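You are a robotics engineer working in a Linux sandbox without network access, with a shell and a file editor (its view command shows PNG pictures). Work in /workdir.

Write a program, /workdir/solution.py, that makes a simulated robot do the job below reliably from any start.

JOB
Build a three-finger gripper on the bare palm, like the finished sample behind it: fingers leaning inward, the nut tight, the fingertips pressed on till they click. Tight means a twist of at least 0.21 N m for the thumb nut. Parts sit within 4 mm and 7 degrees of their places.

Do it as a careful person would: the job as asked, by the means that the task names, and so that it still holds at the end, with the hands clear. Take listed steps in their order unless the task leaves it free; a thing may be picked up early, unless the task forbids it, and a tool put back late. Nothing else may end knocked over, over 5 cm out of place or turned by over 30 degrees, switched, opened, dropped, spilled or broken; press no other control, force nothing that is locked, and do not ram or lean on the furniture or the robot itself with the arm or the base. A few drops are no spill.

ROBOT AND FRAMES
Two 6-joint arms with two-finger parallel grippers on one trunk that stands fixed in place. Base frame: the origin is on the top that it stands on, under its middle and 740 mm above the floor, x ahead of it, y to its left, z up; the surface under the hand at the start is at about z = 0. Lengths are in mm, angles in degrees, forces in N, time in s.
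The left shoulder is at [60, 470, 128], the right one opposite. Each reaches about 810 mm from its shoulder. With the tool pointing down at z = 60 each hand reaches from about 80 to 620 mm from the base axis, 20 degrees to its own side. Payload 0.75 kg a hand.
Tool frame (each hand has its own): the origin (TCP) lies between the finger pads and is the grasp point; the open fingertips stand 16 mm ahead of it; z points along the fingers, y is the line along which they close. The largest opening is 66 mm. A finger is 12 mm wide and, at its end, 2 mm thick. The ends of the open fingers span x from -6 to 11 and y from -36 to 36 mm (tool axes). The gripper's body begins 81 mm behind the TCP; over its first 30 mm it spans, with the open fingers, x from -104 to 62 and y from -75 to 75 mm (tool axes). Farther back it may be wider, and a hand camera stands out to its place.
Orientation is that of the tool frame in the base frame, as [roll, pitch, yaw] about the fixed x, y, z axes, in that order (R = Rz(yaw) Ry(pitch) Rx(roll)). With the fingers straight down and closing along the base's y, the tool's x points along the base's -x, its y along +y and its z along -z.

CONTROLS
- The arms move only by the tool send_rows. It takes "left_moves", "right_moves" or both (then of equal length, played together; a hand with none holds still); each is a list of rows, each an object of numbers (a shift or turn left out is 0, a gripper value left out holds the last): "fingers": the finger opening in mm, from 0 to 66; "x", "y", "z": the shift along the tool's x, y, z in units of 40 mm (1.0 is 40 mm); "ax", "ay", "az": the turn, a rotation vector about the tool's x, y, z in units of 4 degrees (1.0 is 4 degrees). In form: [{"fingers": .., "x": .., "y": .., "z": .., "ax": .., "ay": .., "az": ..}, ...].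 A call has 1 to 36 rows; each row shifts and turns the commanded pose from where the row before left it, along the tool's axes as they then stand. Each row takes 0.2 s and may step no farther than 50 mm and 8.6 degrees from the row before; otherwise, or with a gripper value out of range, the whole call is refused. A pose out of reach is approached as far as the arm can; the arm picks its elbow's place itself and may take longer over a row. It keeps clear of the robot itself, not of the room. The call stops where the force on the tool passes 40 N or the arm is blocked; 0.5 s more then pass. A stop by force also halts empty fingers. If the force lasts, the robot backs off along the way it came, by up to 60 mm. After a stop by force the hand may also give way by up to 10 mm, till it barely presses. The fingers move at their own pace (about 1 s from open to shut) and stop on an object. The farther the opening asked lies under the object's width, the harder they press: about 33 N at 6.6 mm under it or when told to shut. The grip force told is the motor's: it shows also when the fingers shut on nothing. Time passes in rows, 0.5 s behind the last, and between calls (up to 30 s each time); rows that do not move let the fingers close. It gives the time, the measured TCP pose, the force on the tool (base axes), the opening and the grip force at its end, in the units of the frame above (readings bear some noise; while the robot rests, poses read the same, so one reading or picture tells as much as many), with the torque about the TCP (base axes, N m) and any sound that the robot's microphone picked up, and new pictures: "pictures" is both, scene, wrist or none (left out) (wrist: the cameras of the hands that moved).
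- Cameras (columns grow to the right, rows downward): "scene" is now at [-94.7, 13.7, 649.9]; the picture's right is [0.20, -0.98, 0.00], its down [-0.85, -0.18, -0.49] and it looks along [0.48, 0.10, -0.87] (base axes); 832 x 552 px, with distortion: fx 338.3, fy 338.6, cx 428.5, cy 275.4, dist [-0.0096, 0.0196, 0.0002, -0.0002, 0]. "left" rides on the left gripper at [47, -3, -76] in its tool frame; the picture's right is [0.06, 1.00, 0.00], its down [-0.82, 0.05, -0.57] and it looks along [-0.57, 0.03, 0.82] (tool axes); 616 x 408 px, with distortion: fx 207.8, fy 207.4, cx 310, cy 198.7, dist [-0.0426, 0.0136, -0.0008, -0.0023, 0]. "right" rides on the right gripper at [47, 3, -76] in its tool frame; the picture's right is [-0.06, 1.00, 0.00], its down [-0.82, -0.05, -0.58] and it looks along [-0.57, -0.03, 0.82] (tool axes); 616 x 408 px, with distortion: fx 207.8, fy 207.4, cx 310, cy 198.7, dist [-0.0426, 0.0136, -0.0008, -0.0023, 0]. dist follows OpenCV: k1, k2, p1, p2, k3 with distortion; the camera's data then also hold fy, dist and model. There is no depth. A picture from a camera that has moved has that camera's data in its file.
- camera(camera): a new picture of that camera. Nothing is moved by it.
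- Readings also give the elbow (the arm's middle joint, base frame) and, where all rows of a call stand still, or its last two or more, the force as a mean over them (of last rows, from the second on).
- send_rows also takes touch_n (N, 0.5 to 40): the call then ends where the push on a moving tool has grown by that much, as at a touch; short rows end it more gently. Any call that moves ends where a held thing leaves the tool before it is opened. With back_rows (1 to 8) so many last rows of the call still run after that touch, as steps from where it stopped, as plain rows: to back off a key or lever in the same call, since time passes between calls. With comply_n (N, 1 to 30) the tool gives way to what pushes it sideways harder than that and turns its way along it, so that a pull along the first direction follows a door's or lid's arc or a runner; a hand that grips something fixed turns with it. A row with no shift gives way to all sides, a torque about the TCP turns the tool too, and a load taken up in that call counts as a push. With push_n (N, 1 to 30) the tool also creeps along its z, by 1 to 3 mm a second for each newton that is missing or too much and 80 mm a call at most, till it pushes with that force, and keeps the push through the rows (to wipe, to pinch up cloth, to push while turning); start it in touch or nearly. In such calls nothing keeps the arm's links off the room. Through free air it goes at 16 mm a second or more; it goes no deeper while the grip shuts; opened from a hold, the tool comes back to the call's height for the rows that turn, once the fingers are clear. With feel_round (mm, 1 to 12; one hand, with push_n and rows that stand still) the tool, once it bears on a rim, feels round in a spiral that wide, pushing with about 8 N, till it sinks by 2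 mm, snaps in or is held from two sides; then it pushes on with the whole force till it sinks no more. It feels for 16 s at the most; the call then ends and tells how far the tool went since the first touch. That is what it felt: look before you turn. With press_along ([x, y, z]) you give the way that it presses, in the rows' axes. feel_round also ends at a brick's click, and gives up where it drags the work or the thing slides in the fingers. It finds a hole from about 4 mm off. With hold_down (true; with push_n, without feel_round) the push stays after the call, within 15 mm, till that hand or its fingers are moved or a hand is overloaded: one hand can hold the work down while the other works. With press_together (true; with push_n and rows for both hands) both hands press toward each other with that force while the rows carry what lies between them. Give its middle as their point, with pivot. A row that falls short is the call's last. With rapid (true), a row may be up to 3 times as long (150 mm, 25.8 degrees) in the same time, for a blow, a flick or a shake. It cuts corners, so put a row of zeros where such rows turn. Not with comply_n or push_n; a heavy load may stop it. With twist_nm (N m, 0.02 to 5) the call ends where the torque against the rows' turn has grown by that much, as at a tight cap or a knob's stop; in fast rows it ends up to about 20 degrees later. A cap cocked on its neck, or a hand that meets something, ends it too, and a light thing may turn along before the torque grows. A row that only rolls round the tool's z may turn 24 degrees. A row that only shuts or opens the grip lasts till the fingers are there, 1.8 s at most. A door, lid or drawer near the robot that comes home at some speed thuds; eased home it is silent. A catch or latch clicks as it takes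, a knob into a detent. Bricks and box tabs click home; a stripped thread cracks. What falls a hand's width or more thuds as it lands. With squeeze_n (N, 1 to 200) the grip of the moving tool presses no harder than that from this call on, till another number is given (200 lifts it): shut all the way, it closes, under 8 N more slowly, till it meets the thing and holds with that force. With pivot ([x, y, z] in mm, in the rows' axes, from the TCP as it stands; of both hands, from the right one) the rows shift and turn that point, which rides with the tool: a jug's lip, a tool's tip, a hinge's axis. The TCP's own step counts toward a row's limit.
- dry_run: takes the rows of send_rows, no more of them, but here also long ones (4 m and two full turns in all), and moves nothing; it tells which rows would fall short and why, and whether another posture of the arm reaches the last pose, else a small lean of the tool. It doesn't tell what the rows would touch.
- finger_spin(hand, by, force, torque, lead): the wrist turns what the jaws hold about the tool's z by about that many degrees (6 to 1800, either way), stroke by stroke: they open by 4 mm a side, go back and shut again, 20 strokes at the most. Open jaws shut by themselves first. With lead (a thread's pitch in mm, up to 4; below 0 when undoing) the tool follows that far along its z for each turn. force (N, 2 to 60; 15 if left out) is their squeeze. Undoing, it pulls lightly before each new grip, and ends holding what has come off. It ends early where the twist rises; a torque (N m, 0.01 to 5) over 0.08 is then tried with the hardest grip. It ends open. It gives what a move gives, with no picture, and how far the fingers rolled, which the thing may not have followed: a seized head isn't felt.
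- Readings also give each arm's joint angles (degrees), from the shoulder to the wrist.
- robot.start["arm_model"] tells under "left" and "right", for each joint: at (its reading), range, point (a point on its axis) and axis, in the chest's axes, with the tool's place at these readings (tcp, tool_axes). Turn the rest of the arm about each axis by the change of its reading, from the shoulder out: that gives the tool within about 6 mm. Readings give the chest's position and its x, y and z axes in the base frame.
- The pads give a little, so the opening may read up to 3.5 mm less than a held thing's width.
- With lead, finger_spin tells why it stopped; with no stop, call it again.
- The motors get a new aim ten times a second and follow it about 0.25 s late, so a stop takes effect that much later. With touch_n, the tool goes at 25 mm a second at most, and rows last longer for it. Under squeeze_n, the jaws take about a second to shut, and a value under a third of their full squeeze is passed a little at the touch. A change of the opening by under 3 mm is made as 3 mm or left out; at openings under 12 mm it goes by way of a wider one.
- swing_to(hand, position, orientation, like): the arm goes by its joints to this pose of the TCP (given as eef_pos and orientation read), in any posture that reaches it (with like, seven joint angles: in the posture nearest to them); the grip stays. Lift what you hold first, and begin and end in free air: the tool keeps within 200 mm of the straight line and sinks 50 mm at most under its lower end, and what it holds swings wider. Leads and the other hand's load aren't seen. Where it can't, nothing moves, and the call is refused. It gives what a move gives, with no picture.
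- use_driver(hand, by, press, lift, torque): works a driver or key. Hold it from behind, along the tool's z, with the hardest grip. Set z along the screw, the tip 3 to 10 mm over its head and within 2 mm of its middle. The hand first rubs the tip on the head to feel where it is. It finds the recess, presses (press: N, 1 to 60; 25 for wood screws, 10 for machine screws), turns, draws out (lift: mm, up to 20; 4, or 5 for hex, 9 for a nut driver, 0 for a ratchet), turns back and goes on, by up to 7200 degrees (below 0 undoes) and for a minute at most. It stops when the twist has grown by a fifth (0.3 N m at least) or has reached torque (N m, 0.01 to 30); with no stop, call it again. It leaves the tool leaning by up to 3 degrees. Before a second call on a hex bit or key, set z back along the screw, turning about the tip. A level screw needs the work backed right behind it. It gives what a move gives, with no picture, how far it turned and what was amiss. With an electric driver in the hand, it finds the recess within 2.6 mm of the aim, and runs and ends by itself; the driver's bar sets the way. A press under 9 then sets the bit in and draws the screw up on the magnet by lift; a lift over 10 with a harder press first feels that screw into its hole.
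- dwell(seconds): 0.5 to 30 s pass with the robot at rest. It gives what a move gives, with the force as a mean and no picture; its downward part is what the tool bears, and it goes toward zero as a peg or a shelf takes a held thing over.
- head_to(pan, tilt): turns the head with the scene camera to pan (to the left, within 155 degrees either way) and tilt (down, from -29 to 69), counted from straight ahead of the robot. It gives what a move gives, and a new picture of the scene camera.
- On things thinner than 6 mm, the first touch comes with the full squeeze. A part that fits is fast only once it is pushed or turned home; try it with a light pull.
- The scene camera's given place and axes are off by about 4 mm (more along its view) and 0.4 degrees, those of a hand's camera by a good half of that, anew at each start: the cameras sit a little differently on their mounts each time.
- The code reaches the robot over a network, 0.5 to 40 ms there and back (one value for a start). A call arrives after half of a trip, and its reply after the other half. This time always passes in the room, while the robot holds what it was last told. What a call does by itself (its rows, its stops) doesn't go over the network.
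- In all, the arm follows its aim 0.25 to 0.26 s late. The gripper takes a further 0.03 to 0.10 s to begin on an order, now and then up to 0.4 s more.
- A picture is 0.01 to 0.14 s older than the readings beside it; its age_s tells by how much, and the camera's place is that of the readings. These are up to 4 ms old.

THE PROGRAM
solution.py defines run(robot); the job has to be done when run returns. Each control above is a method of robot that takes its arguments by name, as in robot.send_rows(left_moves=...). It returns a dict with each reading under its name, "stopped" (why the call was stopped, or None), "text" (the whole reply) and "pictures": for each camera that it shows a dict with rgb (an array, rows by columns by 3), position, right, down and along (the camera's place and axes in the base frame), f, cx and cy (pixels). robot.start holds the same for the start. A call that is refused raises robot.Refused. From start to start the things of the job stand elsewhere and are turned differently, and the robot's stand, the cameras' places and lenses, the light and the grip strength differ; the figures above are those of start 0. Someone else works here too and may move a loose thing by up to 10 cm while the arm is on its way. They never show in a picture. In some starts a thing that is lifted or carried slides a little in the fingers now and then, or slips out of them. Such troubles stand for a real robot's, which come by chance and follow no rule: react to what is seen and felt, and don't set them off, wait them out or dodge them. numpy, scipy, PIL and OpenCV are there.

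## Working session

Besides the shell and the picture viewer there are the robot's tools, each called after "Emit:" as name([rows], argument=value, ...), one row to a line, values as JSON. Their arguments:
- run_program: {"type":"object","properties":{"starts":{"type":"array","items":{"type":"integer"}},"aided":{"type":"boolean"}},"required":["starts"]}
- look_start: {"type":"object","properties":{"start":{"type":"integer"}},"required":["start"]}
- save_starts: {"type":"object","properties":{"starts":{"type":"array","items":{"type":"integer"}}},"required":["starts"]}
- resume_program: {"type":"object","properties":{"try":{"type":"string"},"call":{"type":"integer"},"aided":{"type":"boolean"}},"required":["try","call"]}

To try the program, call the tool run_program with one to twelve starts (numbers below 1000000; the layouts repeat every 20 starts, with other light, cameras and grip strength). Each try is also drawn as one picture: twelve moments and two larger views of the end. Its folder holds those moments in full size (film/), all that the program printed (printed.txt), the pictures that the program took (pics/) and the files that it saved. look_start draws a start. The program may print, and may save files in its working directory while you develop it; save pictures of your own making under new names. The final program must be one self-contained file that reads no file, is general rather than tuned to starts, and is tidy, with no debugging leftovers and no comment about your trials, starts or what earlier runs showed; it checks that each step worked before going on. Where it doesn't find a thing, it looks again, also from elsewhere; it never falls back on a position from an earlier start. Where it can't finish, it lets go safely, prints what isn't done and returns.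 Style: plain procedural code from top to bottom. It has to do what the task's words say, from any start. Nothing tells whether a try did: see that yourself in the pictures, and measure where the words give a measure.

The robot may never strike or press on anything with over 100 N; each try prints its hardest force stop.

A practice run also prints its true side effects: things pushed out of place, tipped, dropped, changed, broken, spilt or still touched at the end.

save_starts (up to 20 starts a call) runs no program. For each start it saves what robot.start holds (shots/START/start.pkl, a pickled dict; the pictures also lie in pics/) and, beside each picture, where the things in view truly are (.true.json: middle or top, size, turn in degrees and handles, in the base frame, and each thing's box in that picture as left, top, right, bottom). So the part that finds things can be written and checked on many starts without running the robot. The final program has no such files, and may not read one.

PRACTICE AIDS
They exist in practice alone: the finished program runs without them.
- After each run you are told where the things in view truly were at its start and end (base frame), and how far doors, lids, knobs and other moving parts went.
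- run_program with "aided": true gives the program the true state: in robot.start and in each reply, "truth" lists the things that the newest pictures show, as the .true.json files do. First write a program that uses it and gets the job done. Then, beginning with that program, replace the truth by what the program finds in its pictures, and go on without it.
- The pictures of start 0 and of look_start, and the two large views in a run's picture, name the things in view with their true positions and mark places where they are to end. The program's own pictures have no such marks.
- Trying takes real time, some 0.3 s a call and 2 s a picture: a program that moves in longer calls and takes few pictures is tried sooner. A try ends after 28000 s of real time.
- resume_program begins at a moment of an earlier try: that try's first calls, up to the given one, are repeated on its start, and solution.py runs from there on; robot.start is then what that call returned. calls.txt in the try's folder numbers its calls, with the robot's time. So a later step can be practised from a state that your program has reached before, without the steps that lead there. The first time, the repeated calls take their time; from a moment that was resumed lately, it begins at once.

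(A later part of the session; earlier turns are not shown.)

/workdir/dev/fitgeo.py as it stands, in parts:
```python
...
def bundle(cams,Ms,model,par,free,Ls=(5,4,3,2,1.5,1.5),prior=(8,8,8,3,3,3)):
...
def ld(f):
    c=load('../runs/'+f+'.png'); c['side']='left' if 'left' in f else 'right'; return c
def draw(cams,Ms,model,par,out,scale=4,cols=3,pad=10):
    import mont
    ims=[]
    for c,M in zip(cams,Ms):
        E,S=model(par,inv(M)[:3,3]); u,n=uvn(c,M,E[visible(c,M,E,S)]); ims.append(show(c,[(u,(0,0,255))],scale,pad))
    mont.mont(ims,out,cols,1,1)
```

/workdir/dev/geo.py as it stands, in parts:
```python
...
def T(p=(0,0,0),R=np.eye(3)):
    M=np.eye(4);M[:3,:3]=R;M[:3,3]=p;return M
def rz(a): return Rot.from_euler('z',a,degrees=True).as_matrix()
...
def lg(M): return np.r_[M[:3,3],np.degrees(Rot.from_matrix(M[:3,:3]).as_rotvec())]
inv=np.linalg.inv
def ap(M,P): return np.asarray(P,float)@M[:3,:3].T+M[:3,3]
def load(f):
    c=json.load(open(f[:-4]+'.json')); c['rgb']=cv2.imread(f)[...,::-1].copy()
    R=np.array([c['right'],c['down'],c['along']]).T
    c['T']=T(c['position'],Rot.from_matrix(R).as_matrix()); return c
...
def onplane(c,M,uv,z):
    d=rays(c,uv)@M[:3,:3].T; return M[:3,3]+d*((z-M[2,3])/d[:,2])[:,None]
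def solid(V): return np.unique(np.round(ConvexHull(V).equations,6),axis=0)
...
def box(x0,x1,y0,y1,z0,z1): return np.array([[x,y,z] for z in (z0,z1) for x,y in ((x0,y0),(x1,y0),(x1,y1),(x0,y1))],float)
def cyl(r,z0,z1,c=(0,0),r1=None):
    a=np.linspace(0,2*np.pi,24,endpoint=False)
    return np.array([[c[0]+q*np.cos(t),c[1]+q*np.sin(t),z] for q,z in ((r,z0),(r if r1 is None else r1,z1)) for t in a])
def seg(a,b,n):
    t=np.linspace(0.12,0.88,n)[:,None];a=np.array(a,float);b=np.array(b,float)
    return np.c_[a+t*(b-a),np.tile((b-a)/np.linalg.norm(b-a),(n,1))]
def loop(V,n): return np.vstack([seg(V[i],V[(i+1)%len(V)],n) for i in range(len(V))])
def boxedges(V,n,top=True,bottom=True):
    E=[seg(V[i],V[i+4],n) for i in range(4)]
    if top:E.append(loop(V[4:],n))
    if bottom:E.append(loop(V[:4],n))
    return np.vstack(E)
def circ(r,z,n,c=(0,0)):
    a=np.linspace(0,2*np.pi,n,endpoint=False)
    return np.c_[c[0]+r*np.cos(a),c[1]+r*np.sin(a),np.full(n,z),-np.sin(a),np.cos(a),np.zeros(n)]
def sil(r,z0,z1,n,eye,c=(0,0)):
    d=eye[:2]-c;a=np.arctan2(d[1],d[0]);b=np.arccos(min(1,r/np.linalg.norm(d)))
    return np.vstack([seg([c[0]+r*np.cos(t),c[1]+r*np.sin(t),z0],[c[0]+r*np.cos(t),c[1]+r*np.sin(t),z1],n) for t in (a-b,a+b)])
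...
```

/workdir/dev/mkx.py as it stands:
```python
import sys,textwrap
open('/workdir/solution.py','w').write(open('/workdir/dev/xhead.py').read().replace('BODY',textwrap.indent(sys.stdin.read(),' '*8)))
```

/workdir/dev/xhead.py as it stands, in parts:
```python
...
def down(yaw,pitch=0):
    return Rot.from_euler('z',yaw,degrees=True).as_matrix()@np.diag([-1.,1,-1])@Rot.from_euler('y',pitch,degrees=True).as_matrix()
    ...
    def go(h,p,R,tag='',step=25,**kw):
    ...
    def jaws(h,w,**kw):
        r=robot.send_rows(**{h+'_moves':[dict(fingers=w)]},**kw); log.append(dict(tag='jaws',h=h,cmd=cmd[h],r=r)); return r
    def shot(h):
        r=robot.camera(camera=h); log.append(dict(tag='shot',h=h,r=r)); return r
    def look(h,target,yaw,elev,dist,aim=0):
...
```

```bash
cd /workdir/runs/005_start6/pics; ls *.png | tr '\n' ' '; F=$(ls *_right.png | tail -n +2); python3 /workdir/dev/mont.py $(echo $F | cut -d' ' -f1-4) -c 2 -s 3 --crop 200 70 420 290 -o /tmp/a.png; python3 /workdir/dev/mont.py $(echo $F | cut -d' ' -f5,7,8,10) -c 2 -g 0.5 -o /tmp/b.png
cd ..; python3 - <<'EOF'
import pickle,numpy as np
from scipy.spatial.transform import Rotation as Rot
np.set_printoptions(suppress=True,precision=1,linewidth=200)
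L=pickle.load(open('log.pkl','rb'))
import cv2
im=np.full((600,1500,3),255,np.uint8)
S=[l for l in L if l['tag'].startswith('step')]
for k in range(3):
    for i,l in enumerate(S):
        for v,col in ((l['cmd'][0][k],(0,0,0)),(l['r']['right_eef_pos'][k],(0,0,255))):
            cv2.circle(im,(10+i*10,int(100+200*k-(v-S[0]['cmd'][0][k])*(3 if k==2 else 6))),2,col,-1)
cv2.imwrite('/tmp/c.png',im)
print([ (round(l['cmd'][0][2],1),l['r']['right_eef_pos'][2]) for l in S[:30]])
EOF
```

```text
000_left.png 000_right.png 000_scene.png 006_right.png 011_right.png 016_right.png 021_right.png 026_right.png 028_right.png 030_right.png 032_right.png 035_right.png 037_right.png 043_left.png 045_left.png 048_left.png 050_left.png 052_left.png 054_left.png [(np.float64(152.0), 152.9), (np.float64(154.0), 154.1), (np.float64(156.0), 155.3), (np.float64(158.0), 157.9), (np.float64(160.0), 158.6), (np.float64(162.0), 161.0), (np.float64(164.0), 161.5), (np.float64(166.0), 163.6), (np.float64(168.0), 165.4), (np.float64(170.0), 168.2), (np.float64(172.0), 168.6), (np.float64(174.0), 170.2), (np.float64(176.0), 172.6), (np.float64(178.0), 173.4), (np.float64(176.0), 174.2), (np.float64(174.0), 174.1), (np.float64(172.0), 172.0), (np.float64(170.0), 171.7), (np.float64(168.0), 169.3), (np.float64(166.0), 167.9), (np.float64(164.0), 166.6), (np.float64(162.0), 164.0), (np.float64(160.0), 161.9), (np.float64(158.0), 160.8), (np.float64(156.0), 158.8), (np.float64(154.0), 157.8), (np.float64(152.0), 155.4), (np.float64(150.0), 153.0), (np.float64(148.0), 152.8), (np.float64(146.0), 149.9)]
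```

View /tmp/a.png

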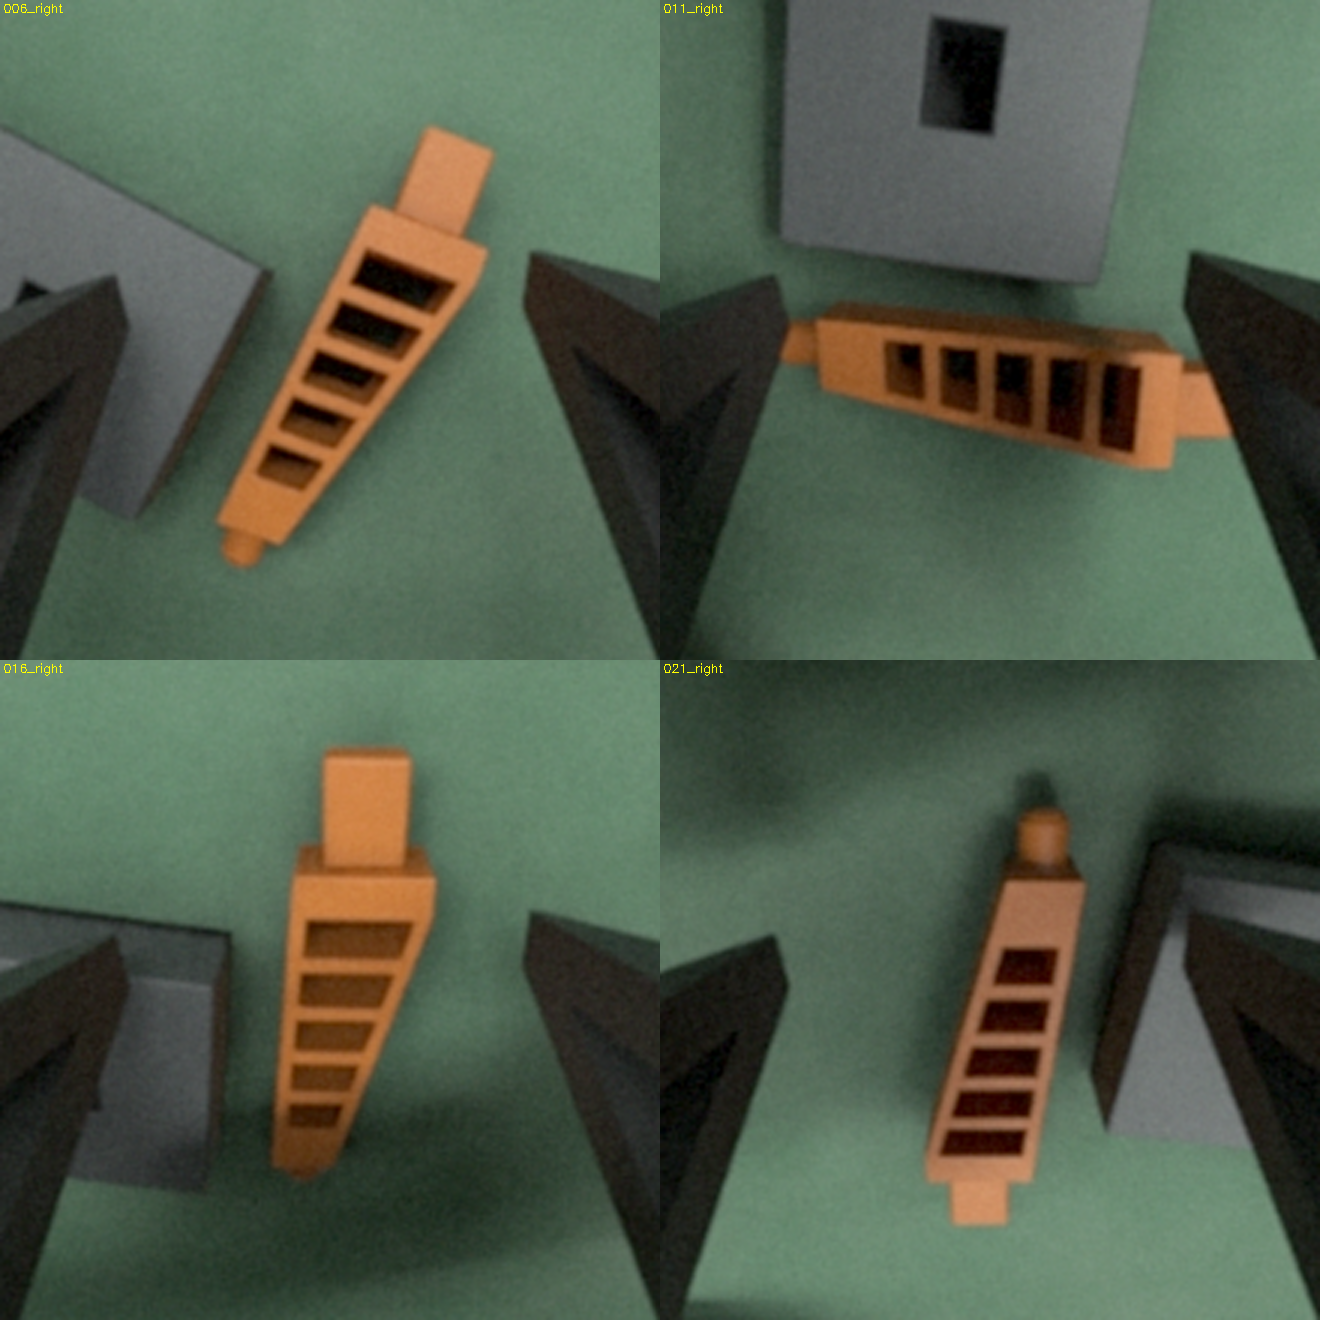

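View /tmp/b.png

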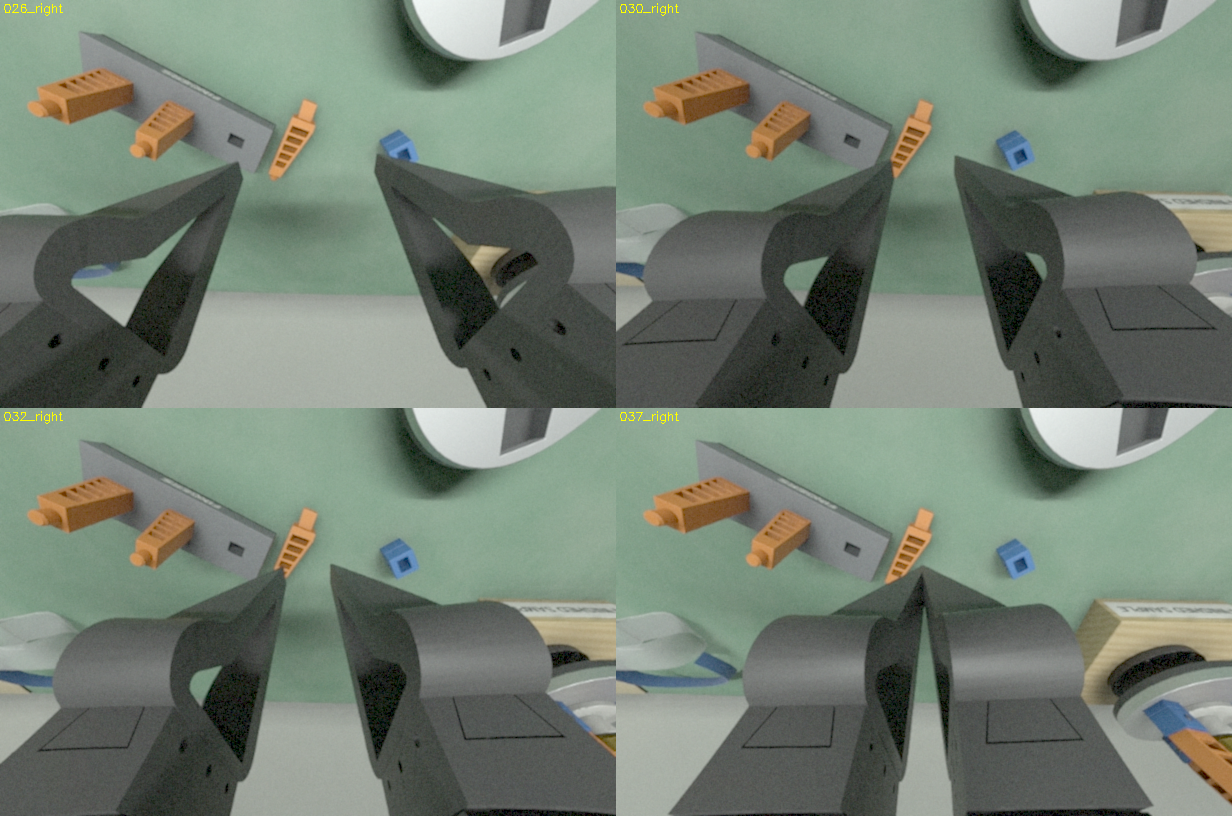

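View /tmp/c.png

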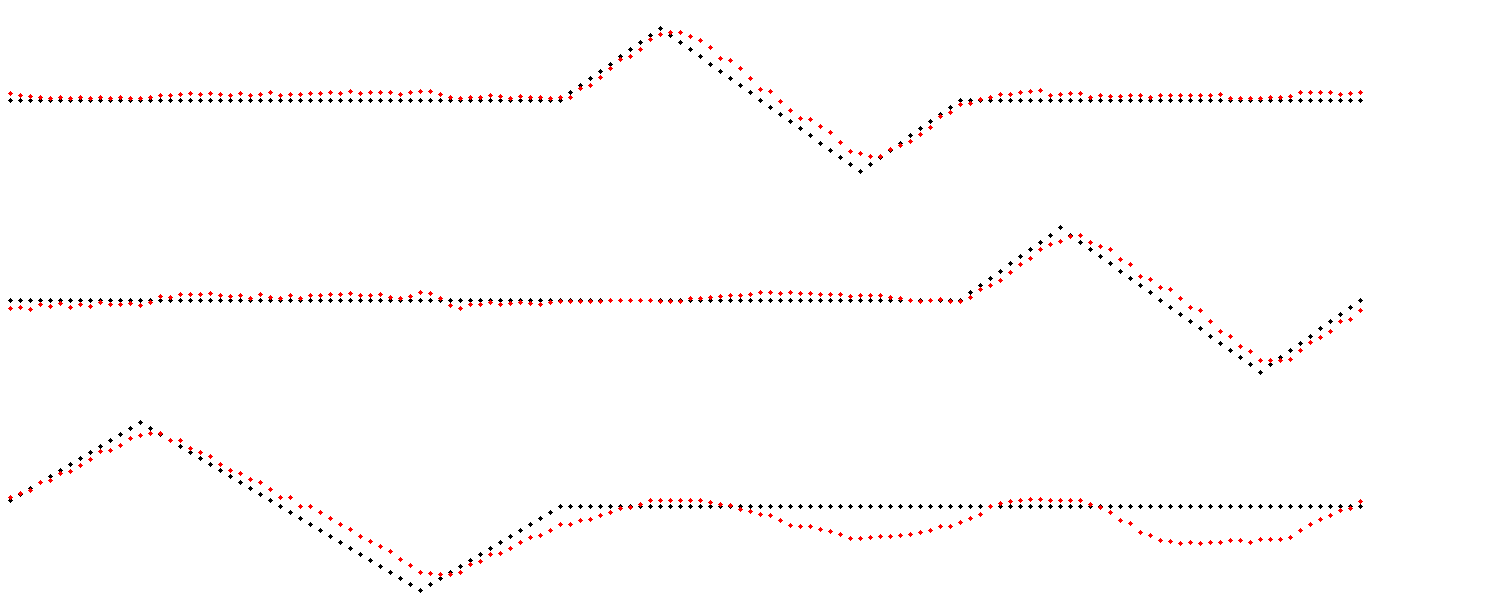

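```bash
cd /workdir/dev && export OMP_NUM_THREADS=1 OPENBLAS_NUM_THREADS=1 && cat > g_fi.py <<'EOF'
from fitgeo import *
import mont
def fi(p,eye,sol=True):
    w=9;z0=p['z0'];zk=p['zk'];z1=p['z1']
    prof=[(p['xa'],z0),(p['xb'],z0),(p['xb'],zk),(p['xd'],z1),(p['xc'],z1),(p['xa'],zk)]
    A=np.array([[x,-w,z] for x,z in prof]);B=A*[1,-1,1]
    Tn=box(-p['tx'],p['tx'],-p['ty'],p['ty'],0,z0);c=(p['px'],0)
    E=[seg(V[i],V[(i+1)%6],n) for V in (A,B) for i,n in enumerate((5,2,14,4,14,2))]+[seg(A[i],B[i],4) for i in (0,1,3,4)]+[boxedges(Tn,4,top=False),circ(p['pr'],p['h'],12,c),sil(p['pr'],z1,p['h']-1,3,eye,c)]
    for k in range(5):
        za=p['wz']+k*p['wp'];zb=za+p['wh']
        xl=lambda z:p['xa']+(p['xc']-p['xa'])*(z-zk)/(z1-zk)+p['wm'];xr=lambda z:p['xb']+(p['xd']-p['xb'])*(z-zk)/(z1-zk)-p['wm']
        for y in (-w,w): E.append(loop(np.array([[xl(za),y,za],[xr(za),y,za],[xr(zb),y,zb],[xl(zb),y,zb]]),3))
    return np.vstack(E),[solid(np.vstack([A[:3],B[:3],A[5:],B[5:]])),solid(np.vstack([A[2:],B[2:]])),solid(Tn),solid(cyl(p['pr'],z1,p['h'],c))] if sol else None
par=dict(z0=18,zk=24,z1=89,xa=-12,xb=12,xc=-19,xd=-5,tx=7,ty=5,px=-12,pr=4.5,h=98,wz=25,wp=10,wh=7,wm=2.5)
if __name__=='__main__':
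    Rl=rz(70)@Rot.from_euler('x',90,degrees=True).as_matrix()
    c=ld('005_start6/pics/006_right'); 
    pts=onplane(c,c['T'],[[200+x/3,70+y/3] for x,y in [(428,126),(493,152),(372,205),(487,248),(220,520),(280,545),(243,560)]],18); print(pts.round(1))
    ez=(pts[2]+pts[3])/2-(pts[0]+pts[1])/2; exx=pts[3]-pts[2]; exx/=np.linalg.norm(exx); ez-=exx*(ez@exx); ez/=np.linalg.norm(ez); Rl=np.c_[exx,np.cross(ez,exx),ez]; print(Rl.round(2), np.degrees(np.arctan2(exx[1],exx[0])))
    L=T([318,-156,9],Rl)@T([3.5,0,-49])
    up=lambda x,y,a:T([x,y,6],rz(a))@T([3.5,0,0])
    fs=[('005_start6/pics/%03d_right'%i,L) for i in (6,11,16,21)]+[('004_start0/pics/035_right',up(474,-280,-67)),('003_start0/pics/029_right',up(474,-280,-67))]
    cams=[ld(f) for f,_ in fs[:5]];Ms=[inv(c['T'])@P for c,(_,P) in zip(cams,fs)]
    par,Ms=bundle(cams,Ms,fi,par,[k for k in par if k!='h'],Ls=(4,3,3,2,2,1.5,1.5))
    draw(cams,Ms,fi,par,'/tmp/a.png',3,3,5)
EOF
python3 g_fi.py
cat > kin.py <<'EOF'
from geo import *
J6=[0,1,3,4,5,6]
def arm(m,chest):
    return dict(at=np.array(m['at'])[J6],p=np.array(m['point'])[J6]+chest,a=np.array([np.array(a)/np.linalg.norm(a) for a in np.array(m['axis'])[J6]]),T=T(np.array(m['tcp'])+chest,Rot.from_matrix(np.array(m['tool_axes']).T).as_matrix()))
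def fk(A,q):
    M=np.eye(4);P=[];X=[]
    for p,a,d in zip(A['p'],A['a'],np.radians(q-A['at'])):
        P.append(ap(M,p));X.append(M[:3,:3]@a);R=cv2.Rodrigues(a*d)[0];M=M@T(p-R@p,R)
    M=M@A['T'];X=np.array(X)
    return M,np.vstack([np.cross(X,M[:3,3]-np.array(P)).T*np.pi/180,X.T])
def ik(A,G,q):
    for _ in range(8):
        M,J=fk(A,q);q=q+np.linalg.solve(J,np.r_[G[:3,3]-M[:3,3],Rot.from_matrix(G[:3,:3]@M[:3,:3].T).as_rotvec(degrees=True)])
    return q
def rp(r,h): return T(r[h+'_eef_pos'],Rot.from_euler('xyz',r[h+'_orientation'],degrees=True).as_matrix())
EOF
python3 - <<'EOF'
from kin import *
import pickle
np.set_printoptions(suppress=True,precision=2,linewidth=200)
L=pickle.load(open('../runs/005_start6/log.pkl','rb'))
s=L[0]['r'];h='right';A=arm(s['arm_model'][h],np.array(s['chest position']))
D=[];TA=[];Q=[];E=[]
for l in L[1:]:
    if l.get('h')==h and 'cmd' in l and l['tag']!='far':
        r=l['r'];q0=np.array(r[h+'_joint angles'])[J6];M,J=fk(A,q0);E.append(lg(inv(M)@rp(r,h)))
        q=ik(A,rp(r,h),q0);qc=ik(A,T(*l['cmd']),q)
        tau=J[:3].T@r[h+'_contact_force']*180/np.pi/1000+J[3:].T@r[h+'_moment']
        D.append(qc-q);TA.append(tau);Q.append(q)
D=np.array(D);TA=np.array(TA);print('fk err',np.mean(E,0),np.std(E,0))
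for j in range(6):
    a=np.polyfit(D[:,j],TA[:,j],1);print(j,a,np.std(TA[:,j]-np.polyval(a,D[:,j])).round(3),np.percentile(D[:,j],[2,25,75,98]))
print(np.c_[D,TA][:18])
EOF
```

```text
[[ 274.3 -138.3   18. ]
 [ 279.4 -126.9   18. ]
 [ 287.3 -149.    18. ]
 [ 296.2 -128.3   18. ]
 [ 346.3 -182.3   18. ]
 [ 352.3 -170.7   18. ]
 [ 355.2 -178.4   18. ]]
[[ 0.39 -0.    0.92]
 [ 0.92  0.   -0.39]
 [ 0.    1.    0.  ]] 66.77648725629922
med res 0.15 {'z0': 17.49, 'zk': 24.83, 'z1': 90.58, 'xa': -12.51, 'xb': 11.85, 'xc': -19.22, 'xd': -5.73, 'tx': 6.69, 'ty': 4.18, 'px': -11.69, 'pr': 3.97, 'h': 98.0, 'wz': 25.24, 'wp': 10.52, 'wh': 7.45, 'wm': 2.75}
fk err [0.17 0.22 0.02 0.01 0.01 0.01] [0.27 0.22 0.28 0.05 0.04 0.05]
0 [-0.36  0.  ] 0.226 [-0.26 -0.09  0.06  0.25]
1 [-0.08  0.03] 0.551 [-1.92 -0.85  0.17  0.65]
2 [-2.25  0.35] 0.52 [-0.57 -0.29  0.5   0.73]
3 [0.02 0.01] 0.104 [-0.17  0.27  0.35  0.41]
4 [1.68 0.09] 0.472 [-0.35 -0.21  0.13  0.33]
5 [-0.04 -0.  ] 0.023 [-0.39 -0.21  0.01  0.39]
[[-0.02 -0.03  0.07  0.14 -0.06  0.01  0.24  0.39  0.12  0.1  -0.18 -0.03]
 [-0.03  0.66  0.71  0.38 -0.08 -0.16 -0.1  -0.48 -0.35 -0.02  0.01  0.02]
 [ 0.14  0.94  0.27  0.09 -0.16 -0.32  0.3  -0.28 -0.11  0.13  0.11 -0.02]
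 [ 0.06 -1.33 -0.61  0.11  0.46  0.09 -0.04  0.67  0.34 -0.17 -0.26  0.03]
 [ 0.16 -1.47  0.32 -0.22 -0.19 -0.17  0.29 -0.61 -1.64  0.1  -0.78  0.02]
 [ 0.12  0.84  0.34 -0.18 -0.28  0.16 -0.08 -0.72 -0.79 -0.07 -0.13  0.  ]
 [ 0.07 -1.56 -0.35 -0.1   0.3  -0.11 -0.34  0.59  0.33 -0.11 -0.18 -0.  ]
 [ 0.07 -1.25  0.27  0.09 -0.03  0.26 -0.08 -0.03 -1.32 -0.02 -0.86 -0.01]
 [ 0.15  0.59  0.71  0.22 -0.51  0.04 -0.12 -0.5  -0.32 -0.03  0.08 -0.  ]
 [ 0.03 -1.33 -0.61  0.16  0.32  0.   -0.37  1.03  0.65 -0.15 -0.16  0.01]
 [-0.04  0.36  0.09  0.   -0.17 -0.4   0.24 -0.11 -0.02  0.05  0.09  0.02]
 [ 0.09  0.66  0.56 -0.24 -0.42  0.21 -0.07 -0.63 -0.57 -0.01 -0.08  0.03]
 [ 0.28 -1.39 -0.31 -0.    0.06  0.69  0.38  1.1   0.42  0.12 -0.37 -0.05]
 [ 0.31  0.17  0.58  0.   -0.39  0.51 -0.41 -0.56 -0.83 -0.21 -0.24  0.01]
 [ 0.24  0.16  0.54  0.   -0.34  0.34  0.17 -0.18 -0.21  0.06  0.02 -0.02]
 [ 0.24  0.17  0.48  0.   -0.29  0.34 -0.17 -0.67 -0.54 -0.05 -0.03  0.03]
 [ 0.24  0.17  0.47  0.   -0.28  0.34 -0.17 -0.22 -0.29 -0.09 -0.05  0.01]
 [ 0.2   0.13  0.48  0.06 -0.34  0.39  0.14 -0.07 -0.42  0.1  -0.22 -0.02]]
```

View /tmp/a.png

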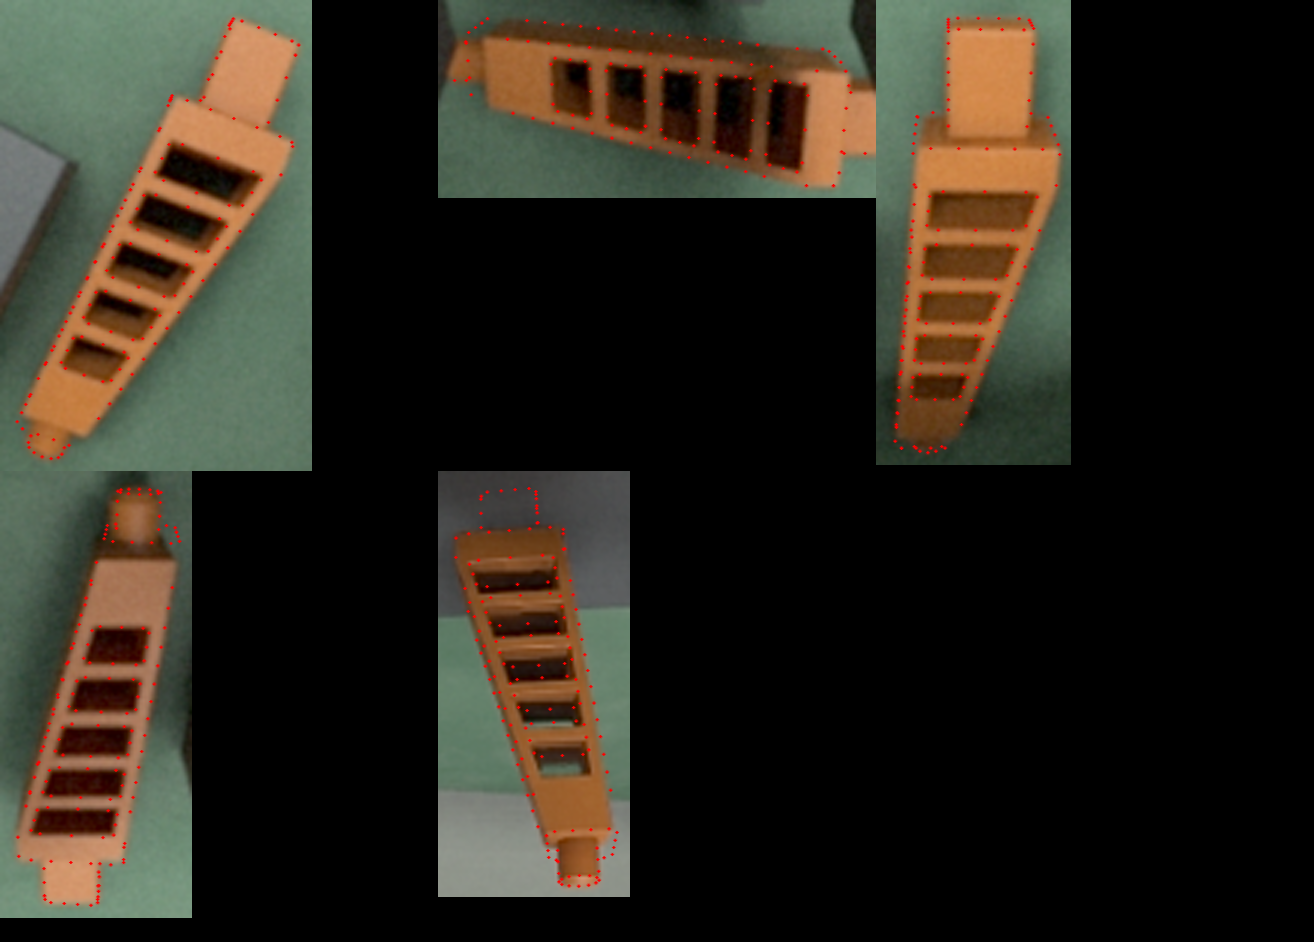

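```bash
cd /workdir/dev && export OMP_NUM_THREADS=1 OPENBLAS_NUM_THREADS=1 && python3 - <<'EOF'
from kin import *
import pickle
np.set_printoptions(suppress=True,precision=2,linewidth=200)
L=pickle.load(open('../runs/005_start6/log.pkl','rb'))
s=L[0]['r'];h='right';A=arm(s['arm_model'][h],np.array(s['chest position']))
D=[];TA=[];Q=[];QC=[];F=[]
for l in L[1:]:
    if l.get('h')==h and 'cmd' in l and l['tag']!='far':
        r=l['r'];q0=np.array(r[h+'_joint angles'])[J6];M,J=fk(A,q0)
        q=ik(A,rp(r,h),q0);qc=ik(A,T(*l['cmd']),q)
        tau=J[:3].T@r[h+'_contact_force']*180/np.pi/1000+J[3:].T@r[h+'_moment']
        D.append(qc-q);TA.append(tau);Q.append(q);QC.append(qc);F.append(np.r_[r[h+'_contact_force'],r[h+'_moment']])
D=np.array(D);TA=np.array(TA);Q=np.array(Q);QC=np.array(QC);F=np.array(F)
im=np.full((1080,1400,3),255,np.uint8)
for j in range(6):
    cv2.line(im,(0,90+180*j),(1400,90+180*j),(200,200,200))
    for i in range(len(D)):
        for v,col in ((D[i,j]*40,(255,0,0)),(-TA[i,j]*40,(0,0,255)),((QC[i,j]-QC[30,j])*15,(0,0,0))):
            cv2.circle(im,(10+i*8,int(90+180*j-np.clip(v,-88,88))),2,col,-1)
cv2.imwrite('/tmp/c.png',im)
print(Q[[3,4,7,30]]); print(F[[4,7,100,110,120,130]])
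EOF
```

```text
[[ 43.11  21.07  78.33  16.9  100.27  43.53]
 [ 51.65  18.25  79.59  -4.4   97.62 -18.1 ]
 [ 53.83   9.07  91.    -0.24  80.91  73.62]
 [ 64.05  19.81  75.31  -0.27  85.09  64.03]]
[[ 2.7   4.4   2.2  -0.06  0.07 -0.03]
 [ 3.    3.7   0.7  -0.05  0.08  0.01]
 [ 2.3   3.4   1.2  -0.07  0.01  0.02]
 [ 0.9   1.9  -0.6   0.02 -0.03  0.01]
 [-1.6  -3.4  -1.8   0.06 -0.03 -0.04]
 [ 0.4   1.2   2.1  -0.02  0.03  0.01]]
```

View /tmp/c.png

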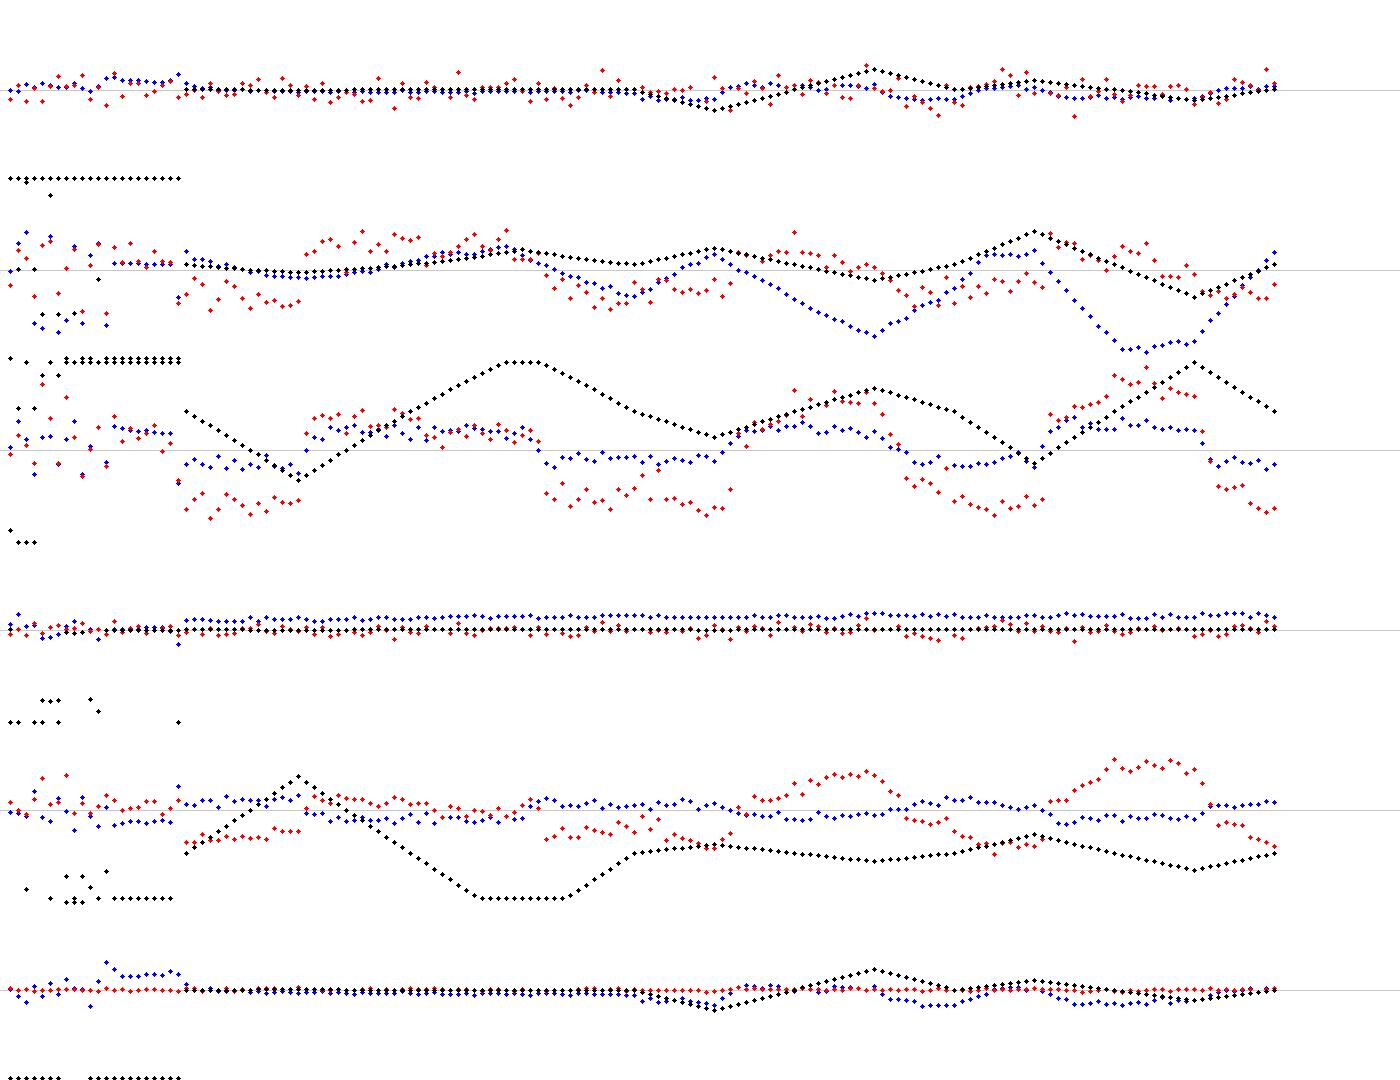

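```bash
cd /workdir && python3 dev/mkx.py <<'EOF'
rng=np.random.default_rng(1)
P=np.array([t for t in robot.start['truth'] if t['name']=='gripper palm'][0]['centre'])
jaws('right',0)
go('right',[250,-130,200],down(0))
go('left',[250,250,250],down(0))
look('left',[250,-130,250],-90,0,260)
go('right',[250,-130,200],down(90)); shot('left')
go('right',[250,-130,200],down(45)); shot('left')
jaws('right',66)
go('right',[250,-130,200],down(90)); shot('left')
go('left',[250,250,250],down(0))
go('left',[300,420,250],down(0))
for h,s,o in (('right',-1,'left'),('left',1,'right')):
    a0=np.degrees(np.arctan2(P[1]-470*s,P[0]-60))
    for i in range(16):
        yaw=a0+rng.uniform(-130,130); pit=rng.uniform(-25,10); R=down(yaw,pit)
        p=np.array([P[0],P[1],0])+rng.uniform(-35,35,3)+[0,0,160]
        sh=np.array([60,470*s,128.]);w=p-200*R[:,2]
        if np.linalg.norm(w-sh)>590: p=p-(w-sh)*[1,1,0]/np.linalg.norm(w-sh)*(np.linalg.norm(w-sh)-580)
        go(h,p,R,'big'); shot(h)
    R=down(a0);p=np.array([P[0],P[1],125])-40*np.array([np.cos(np.radians(a0)),np.sin(np.radians(a0)),0])
    go(h,p,R,'big'); shot(h)
    for i in range(10):
        go(h,p+rng.uniform(-8,8,3),Rot.from_rotvec(rng.uniform(-2.5,2.5,3),degrees=True).as_matrix()@R,'small'); shot(h)
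    go(h,[300,420*s,250],down(0))
EOF
```

```text
(no output)
```

Emit:
run_program(starts=[4,14,3], aided=true)

```text
start 4: the program ran to its end; ended at 160 s after 126 calls; force stops 0; side effects: none; picture: runs/006_start4/film.png
truly, at the start (base frame, mm): gripper palm middle [162.0, -58.0, 48.0], turned -171.0 degrees; clamp plate middle [387.0, -45.0, 11.0], turned 26.0 degrees; knuckle middle [298.0, -136.0, 19.0], turned -172.0 degrees; gripper finger middle [363.0, -229.0, 55.0], turned -112.0 degrees; knuckle middle [118.0, 220.0, 19.0], turned 83.0 degrees; gripper finger middle [342.0, -280.0, 55.0], turned -112.0 degrees; knuckle middle [357.0, 229.0, 19.0], turned -2.0 degrees; gripper finger middle [321.0, -331.0, 55.0], turned -112.0 degrees; thumb nut middle [264.0, 116.0, 8.0], turned -85.0 degrees; rubber fingertip middle [32.0, -103.0, 14.0], turned -10.0 degrees; rubber fingertip middle [100.0, -181.0, 14.0], turned -1.0 degrees; rubber fingertip middle [90.0, -241.0, 14.0], turned -127.0 degrees; finger holder middle [341.0, -283.0, 12.0], turned -112.0 degrees
truly, at the end (base frame, mm): gripper palm middle [162.0, -58.0, 48.0], turned -171.0 degrees; clamp plate middle [387.0, -45.0, 11.0], turned 26.0 degrees; knuckle middle [298.0, -136.0, 19.0], turned -172.0 degrees; gripper finger middle [363.0, -229.0, 55.0], turned -112.0 degrees; knuckle middle [118.0, 220.0, 19.0], turned 83.0 degrees; gripper finger middle [342.0, -280.0, 55.0], turned -112.0 degrees; knuckle middle [357.0, 229.0, 19.0], turned -2.0 degrees; gripper finger middle [321.0, -331.0, 55.0], turned -112.0 degrees; thumb nut middle [264.0, 116.0, 8.0], turned -85.0 degrees; rubber fingertip middle [32.0, -103.0, 14.0], turned -10.0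 degrees; rubber fingertip middle [100.0, -181.0, 14.0], turned -1.0 degrees; rubber fingertip middle [90.0, -241.0, 14.0], turned -127.0 degrees; finger holder middle [341.0, -283.0, 12.0], turned -112.0 degrees; calculator middle [540.0, 490.0, 10.0], turned -91.0 degrees; safety goggles middle [540.0, -590.0, 37.0], turned -77.0 degrees
big left cmd [135.94 -53.21 160.42] err [ 60.16 175.81  36.38] None ['left hand out of reach, approached as far as the arm can: row 19 (row 19: joint 6 at its end (1 is at the shoulder); short by 11.0 mm and 4.0 degrees)', "left joints allow a turn about the tool's z of: [350.0, 0.0]"]
big left cmd [164.8  -38.83 162.05] err [ 54.7  142.03  22.25] None ['left hand out of reach, approached as far as the arm can: row 28 (row 28: joint 6 at its end (1 is at the shoulder); short by 2.0 mm and 5.0 degrees)', "left joints allow a turn about the tool's z of: [0.0, -350.0]"]
 left cmd [300. 420. 250.] err [ 237.5 -174.3  -27. ] None ['left hand out of reach, approached as far as the arm can: row 15 (row 15: the arm is stretched; short by 17.0 mm and 3.0 degrees)', "left joints allow a turn about the tool's z of: [120.0, -220.0]"]

start 14: the program ran to its end; ended at 151 s after 126 calls; force stops 0; side effects: none; picture: runs/006_start14/film.png
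truly, at the start (base frame, mm): gripper palm middle [293.0, 17.0, 48.0], turned -66.0 degrees; clamp plate middle [253.0, 284.0, 11.0], turned -88.0 degrees; knuckle middle [1.0, 185.0, 19.0], turned -78.0 degrees; gripper finger middle [320.0, -153.0, 55.0], turned -88.0 degrees; knuckle middle [355.0, 431.0, 19.0], turned -145.0 degrees; gripper finger middle [323.0, -208.0, 55.0], turned -88.0 degrees; knuckle middle [167.0, 34.0, 19.0], turned -100.0 degrees; gripper finger middle [325.0, -263.0, 55.0], turned -88.0 degrees; thumb nut middle [347.0, 226.0, 8.0], turned -86.0 degrees; rubber fingertip middle [202.0, -104.0, 14.0], turned -95.0 degrees; rubber fingertip middle [248.0, -172.0, 14.0], turned -21.0 degrees; rubber fingertip middle [108.0, -151.0, 14.0], turned -152.0 degrees; finger holder middle [323.0, -212.0, 12.0], turned -88.0 degrees; safety goggles middle [590.0, -490.0, 37.0], turned -77.0 degrees
truly, at the end (base frame, mm): gripper palm middle [315.0, 23.0, 48.0], turned -46.0 degrees; clamp plate middle [253.0, 284.0, 11.0], turned -88.0 degrees; knuckle middle [1.0, 185.0, 19.0], turned -78.0 degrees; gripper finger middle [320.0, -153.0, 55.0], turned -88.0 degrees; knuckle middle [355.0, 431.0, 19.0], turned -145.0 degrees; gripper finger middle [323.0, -208.0, 55.0], turned -88.0 degrees; knuckle middle [167.0, 34.0, 19.0], turned -100.0 degrees; gripper finger middle [325.0, -263.0, 55.0], turned -88.0 degrees; thumb nut middle [347.0, 226.0, 8.0], turned -86.0 degrees; rubber fingertip middle [202.0, -104.0, 14.0], turned -95.0 degrees; rubber fingertip middle [248.0, -172.0, 14.0], turned -21.0 degrees; rubber fingertip middle [108.0, -151.0, 14.0], turned -152.0 degrees; finger holder middle [323.0, -212.0, 12.0], turned -88.0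 degrees; safety goggles middle [590.0, -490.0, 37.0], turned -77.0 degrees
big left cmd [311.81  18.79 135.43] err [-24.31 -18.29  14.27] None ['left hand out of reach, approached as far as the arm can: row 12 (row 12: joint 6 at its end (1 is at the shoulder); short by 2.0 mm and 3.0 degrees)', "left joints allow a turn about the tool's z of: [0.0, -350.0]"]
big left cmd [285.47  -1.77 183.89] err [ -7.57 -29.33 -28.19] None ['left hand out of reach, approached as far as the arm can: row 2 (row 2: the arm is stretched; short by 4.0 mm and 3.0 degrees)', "left joints allow a turn about the tool's z of: [40.0, -300.0]"]
big left cmd [301.77  30.55 161.51] err [-34.97 -76.45 -35.91] None ['left hand out of reach, approached as far as the arm can: row 9 (row 9: joint 6 at its end (1 is at the shoulder); short by 2.0 mm and 7.0 degrees)', "left joints allow a turn about the tool's z of: [0.0, -350.0]"]
big left cmd [323.87  -3.92 194.18] err [-58.17 -40.48 -68.68] None ['left hand out of reach, approached as far as the arm can: row 1 (row 1: joint 6 at its end (1 is at the shoulder); short by 8.0 mm and 5.0 degrees)', "left joints allow a turn about the tool's z of: [0.0, -350.0]"]
big left cmd [292.55  50.01 144.98] err [  28.85 -111.91  -36.48] None ['left hand out of reach, approached as far as the arm can: row 10 (row 10: the arm is stretched; short by 5.0 mm and 5.0 degrees)', "left joints allow a turn about the tool's z of: [50.0, -290.0]"]
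big left cmd [295.8   36.17 162.05] err [ 10.2  -88.07 -65.65] None ['left hand out of reach, approached as far as the arm can: row 22 (row 22: joint 6 at its end (1 is at the shoulder); short by 2.0 mm and 7.0 degrees)', "left joints allow a turn about the tool's z of: [0.0, -350.0]"]
 left cmd [300. 420. 250.] err [ 189.9 -382.1  -96.5] None ['left hand out of reach, approached as far as the arm can: row 9 (row 9: the arm is stretched; short by 14.0 mm and 2.0 degrees)', "left joints allow a turn about the tool's z of: [120.0, -230.0]"]

start 3: the program ran to its end; ended at 148 s after 126 calls; force stops 0; side effects: none; picture: runs/006_start3/film.png
truly, at the start (base frame, mm): gripper palm middle [278.0, -44.0, 48.0], turned 151.0 degrees; clamp plate middle [305.0, 119.0, 11.0], turned -151.0 degrees; knuckle middle [432.0, 97.0, 19.0], turned 28.0 degrees; gripper finger middle [390.0, -191.0, 55.0], turned -76.0 degrees; knuckle middle [444.0, 19.0, 19.0], turned 25.0 degrees; gripper finger middle [403.0, -245.0, 55.0], turned -76.0 degrees; knuckle middle [341.0, 335.0, 19.0], turned -72.0 degrees; gripper finger middle [416.0, -298.0, 55.0], turned -76.0 degrees; thumb nut middle [213.0, 122.0, 8.0], turned 84.0 degrees; rubber fingertip middle [142.0, -103.0, 14.0], turned -67.0 degrees; rubber fingertip middle [274.0, -207.0, 14.0], turned -107.0 degrees; rubber fingertip middle [104.0, -301.0, 14.0], turned -65.0 degrees; finger holder middle [404.0, -248.0, 12.0], turned -76.0 degrees
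truly, at the end (base frame, mm): gripper palm middle [278.0, -44.0, 48.0], turned 151.0 degrees; clamp plate middle [305.0, 119.0, 11.0], turned -151.0 degrees; knuckle middle [432.0, 97.0, 19.0], turned 28.0 degrees; gripper finger middle [390.0, -191.0, 55.0], turned -76.0 degrees; knuckle middle [444.0, 19.0, 19.0], turned 25.0 degrees; gripper finger middle [403.0, -245.0, 55.0], turned -76.0 degrees; knuckle middle [341.0, 335.0, 19.0], turned -72.0 degrees; gripper finger middle [416.0, -298.0, 55.0], turned -76.0 degrees; thumb nut middle [213.0, 122.0, 8.0], turned 84.0 degrees; rubber fingertip middle [142.0, -103.0, 14.0], turned -67.0 degrees; rubber fingertip middle [274.0, -207.0, 14.0], turned -107.0 degrees; rubber fingertip middle [104.0, -301.0, 14.0], turned -65.0 degrees; finger holder middle [404.0, -248.0, 12.0], turned -76.0 degrees; safety goggles middle [590.0, -540.0, 37.0], turned -77.0 degrees
big left cmd [296.81 -42.21 135.43] err [-45.91  12.11  22.57] None ['left hand out of reach, approached as far as the arm can: row 6 (row 6: the arm is stretched; short by 3.0 mm and 3.0 degrees)', "left joints allow a turn about the tool's z of: [30.0, -310.0]"]
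big left cmd [263.67 -19.71 133.71] err [ -6.17 -33.09  18.29] None ['left hand out of reach, approached as far as the arm can: row 6 (row 6: the arm is stretched; short by 8.0 mm and 6.0 degrees)', "left joints allow a turn about the tool's z of: [60.0, -280.0]"]
big left cmd [265.82 -46.2  183.89] err [ -9.22  -4.9  -34.19] None ['left hand out of reach, approached as far as the arm can: row 1 (row 1: the arm is stretched; short by 4.0 mm and 4.0 degrees)', "left joints allow a turn about the tool's z of: [60.0, -280.0]"]
big left cmd [271.8    5.15 161.51] err [-14.   -57.45 -17.11] None ['left hand out of reach, approached as far as the arm can: row 2 (row 2: the arm is stretched; short by 4.0 mm and 3.0 degrees)', "left joints allow a turn about the tool's z of: [50.0, -290.0]"]
big left cmd [289.87 -29.22 194.18] err [-33.07 -22.88 -50.48] None ['left hand out of reach, approached as far as the arm can: row 1 (row 1: the arm is stretched; short by 9.0 mm and 5.0 degrees)', "left joints allow a turn about the tool's z of: [50.0, -290.0]"]
big left cmd [280.8  -24.83 162.05] err [-22.   -15.87 -60.35] None ['left hand out of reach, approached as far as the arm can: row 29 (row 29: joint 6 at its end (1 is at the shoulder); short by 2.0 mm and 4.0 degrees)', "left joints allow a turn about the tool's z of: [0.0, -350.0]"]
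 left cmd [300. 420. 250.] err [ 142.6 -391.2  -86.5] None ['left hand out of reach, approached as far as the arm can: row 9 (row 9: the arm is stretched; short by 18.0 mm and 3.0 degrees)', "left joints allow a turn about the tool's z of: [110.0, -230.0]"]
```

```bash
cd /workdir/runs; python3 - <<'EOF'
import pickle
L=pickle.load(open('006_start14/log.pkl','rb'))
last=None;pr=None
for i,l in enumerate(L):
    r=l['r']
    t=[t for t in r.get('truth',[]) if t['name']=='gripper palm']
    if l['tag']!='shot': pr=r
    if t and (t[0]['centre'],t[0]['yaw'])!=last:
        last=(t[0]['centre'],t[0]['yaw']); print(i,l['tag'],l.get('h'),last,pr['left_eef_pos'],pr['right_eef_pos'],pr['left_contact_force'],pr['clock'])
EOF
cd 006_start3/pics; python3 /workdir/dev/mont.py $(ls *_left.png | tail -n +2 | head -4) -c 2 -s 2.8 -g 0.45 --crop 190 60 430 290 -o /tmp/a.png;  ls *_left.png | head -5
```

```text
0 start None ([293.0, 17.0, 48.0], -66.0) [339.4, 101.8, 238.7] [354.0, -223.5, 239.9] [0.0, 0.3, 0.0] 0.0
94 big left ([291.0, 23.0, 48.0], -70.0) [272.4, -36.2, 90.5] [300.7, -419.6, 250.0] [-0.8, 3.3, -1.4] 124.0
100 big left ([295.0, 21.0, 48.0], -65.0) [306.0, -51.9, 96.4] [300.6, -419.7, 250.3] [1.7, -3.0, -1.1] 133.1
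106 small left ([295.0, 21.0, 48.0], -64.0) [313.3, -36.5, 74.2] [300.5, -419.8, 250.6] [-4.1, -1.7, 12.7] 141.2
110 small left ([296.0, 20.0, 48.0], -63.0) [316.6, -32.2, 82.9] [300.4, -419.8, 250.6] [-7.2, 7.1, -1.3] 142.8
126  left ([315.0, 23.0, 48.0], -46.0) [489.9, 37.9, 153.5] [300.4, -419.7, 250.7] [-3.2, 3.3, -0.8] 150.8
000_left.png
008_left.png
011_left.png
013_left.png
017_left.png
```

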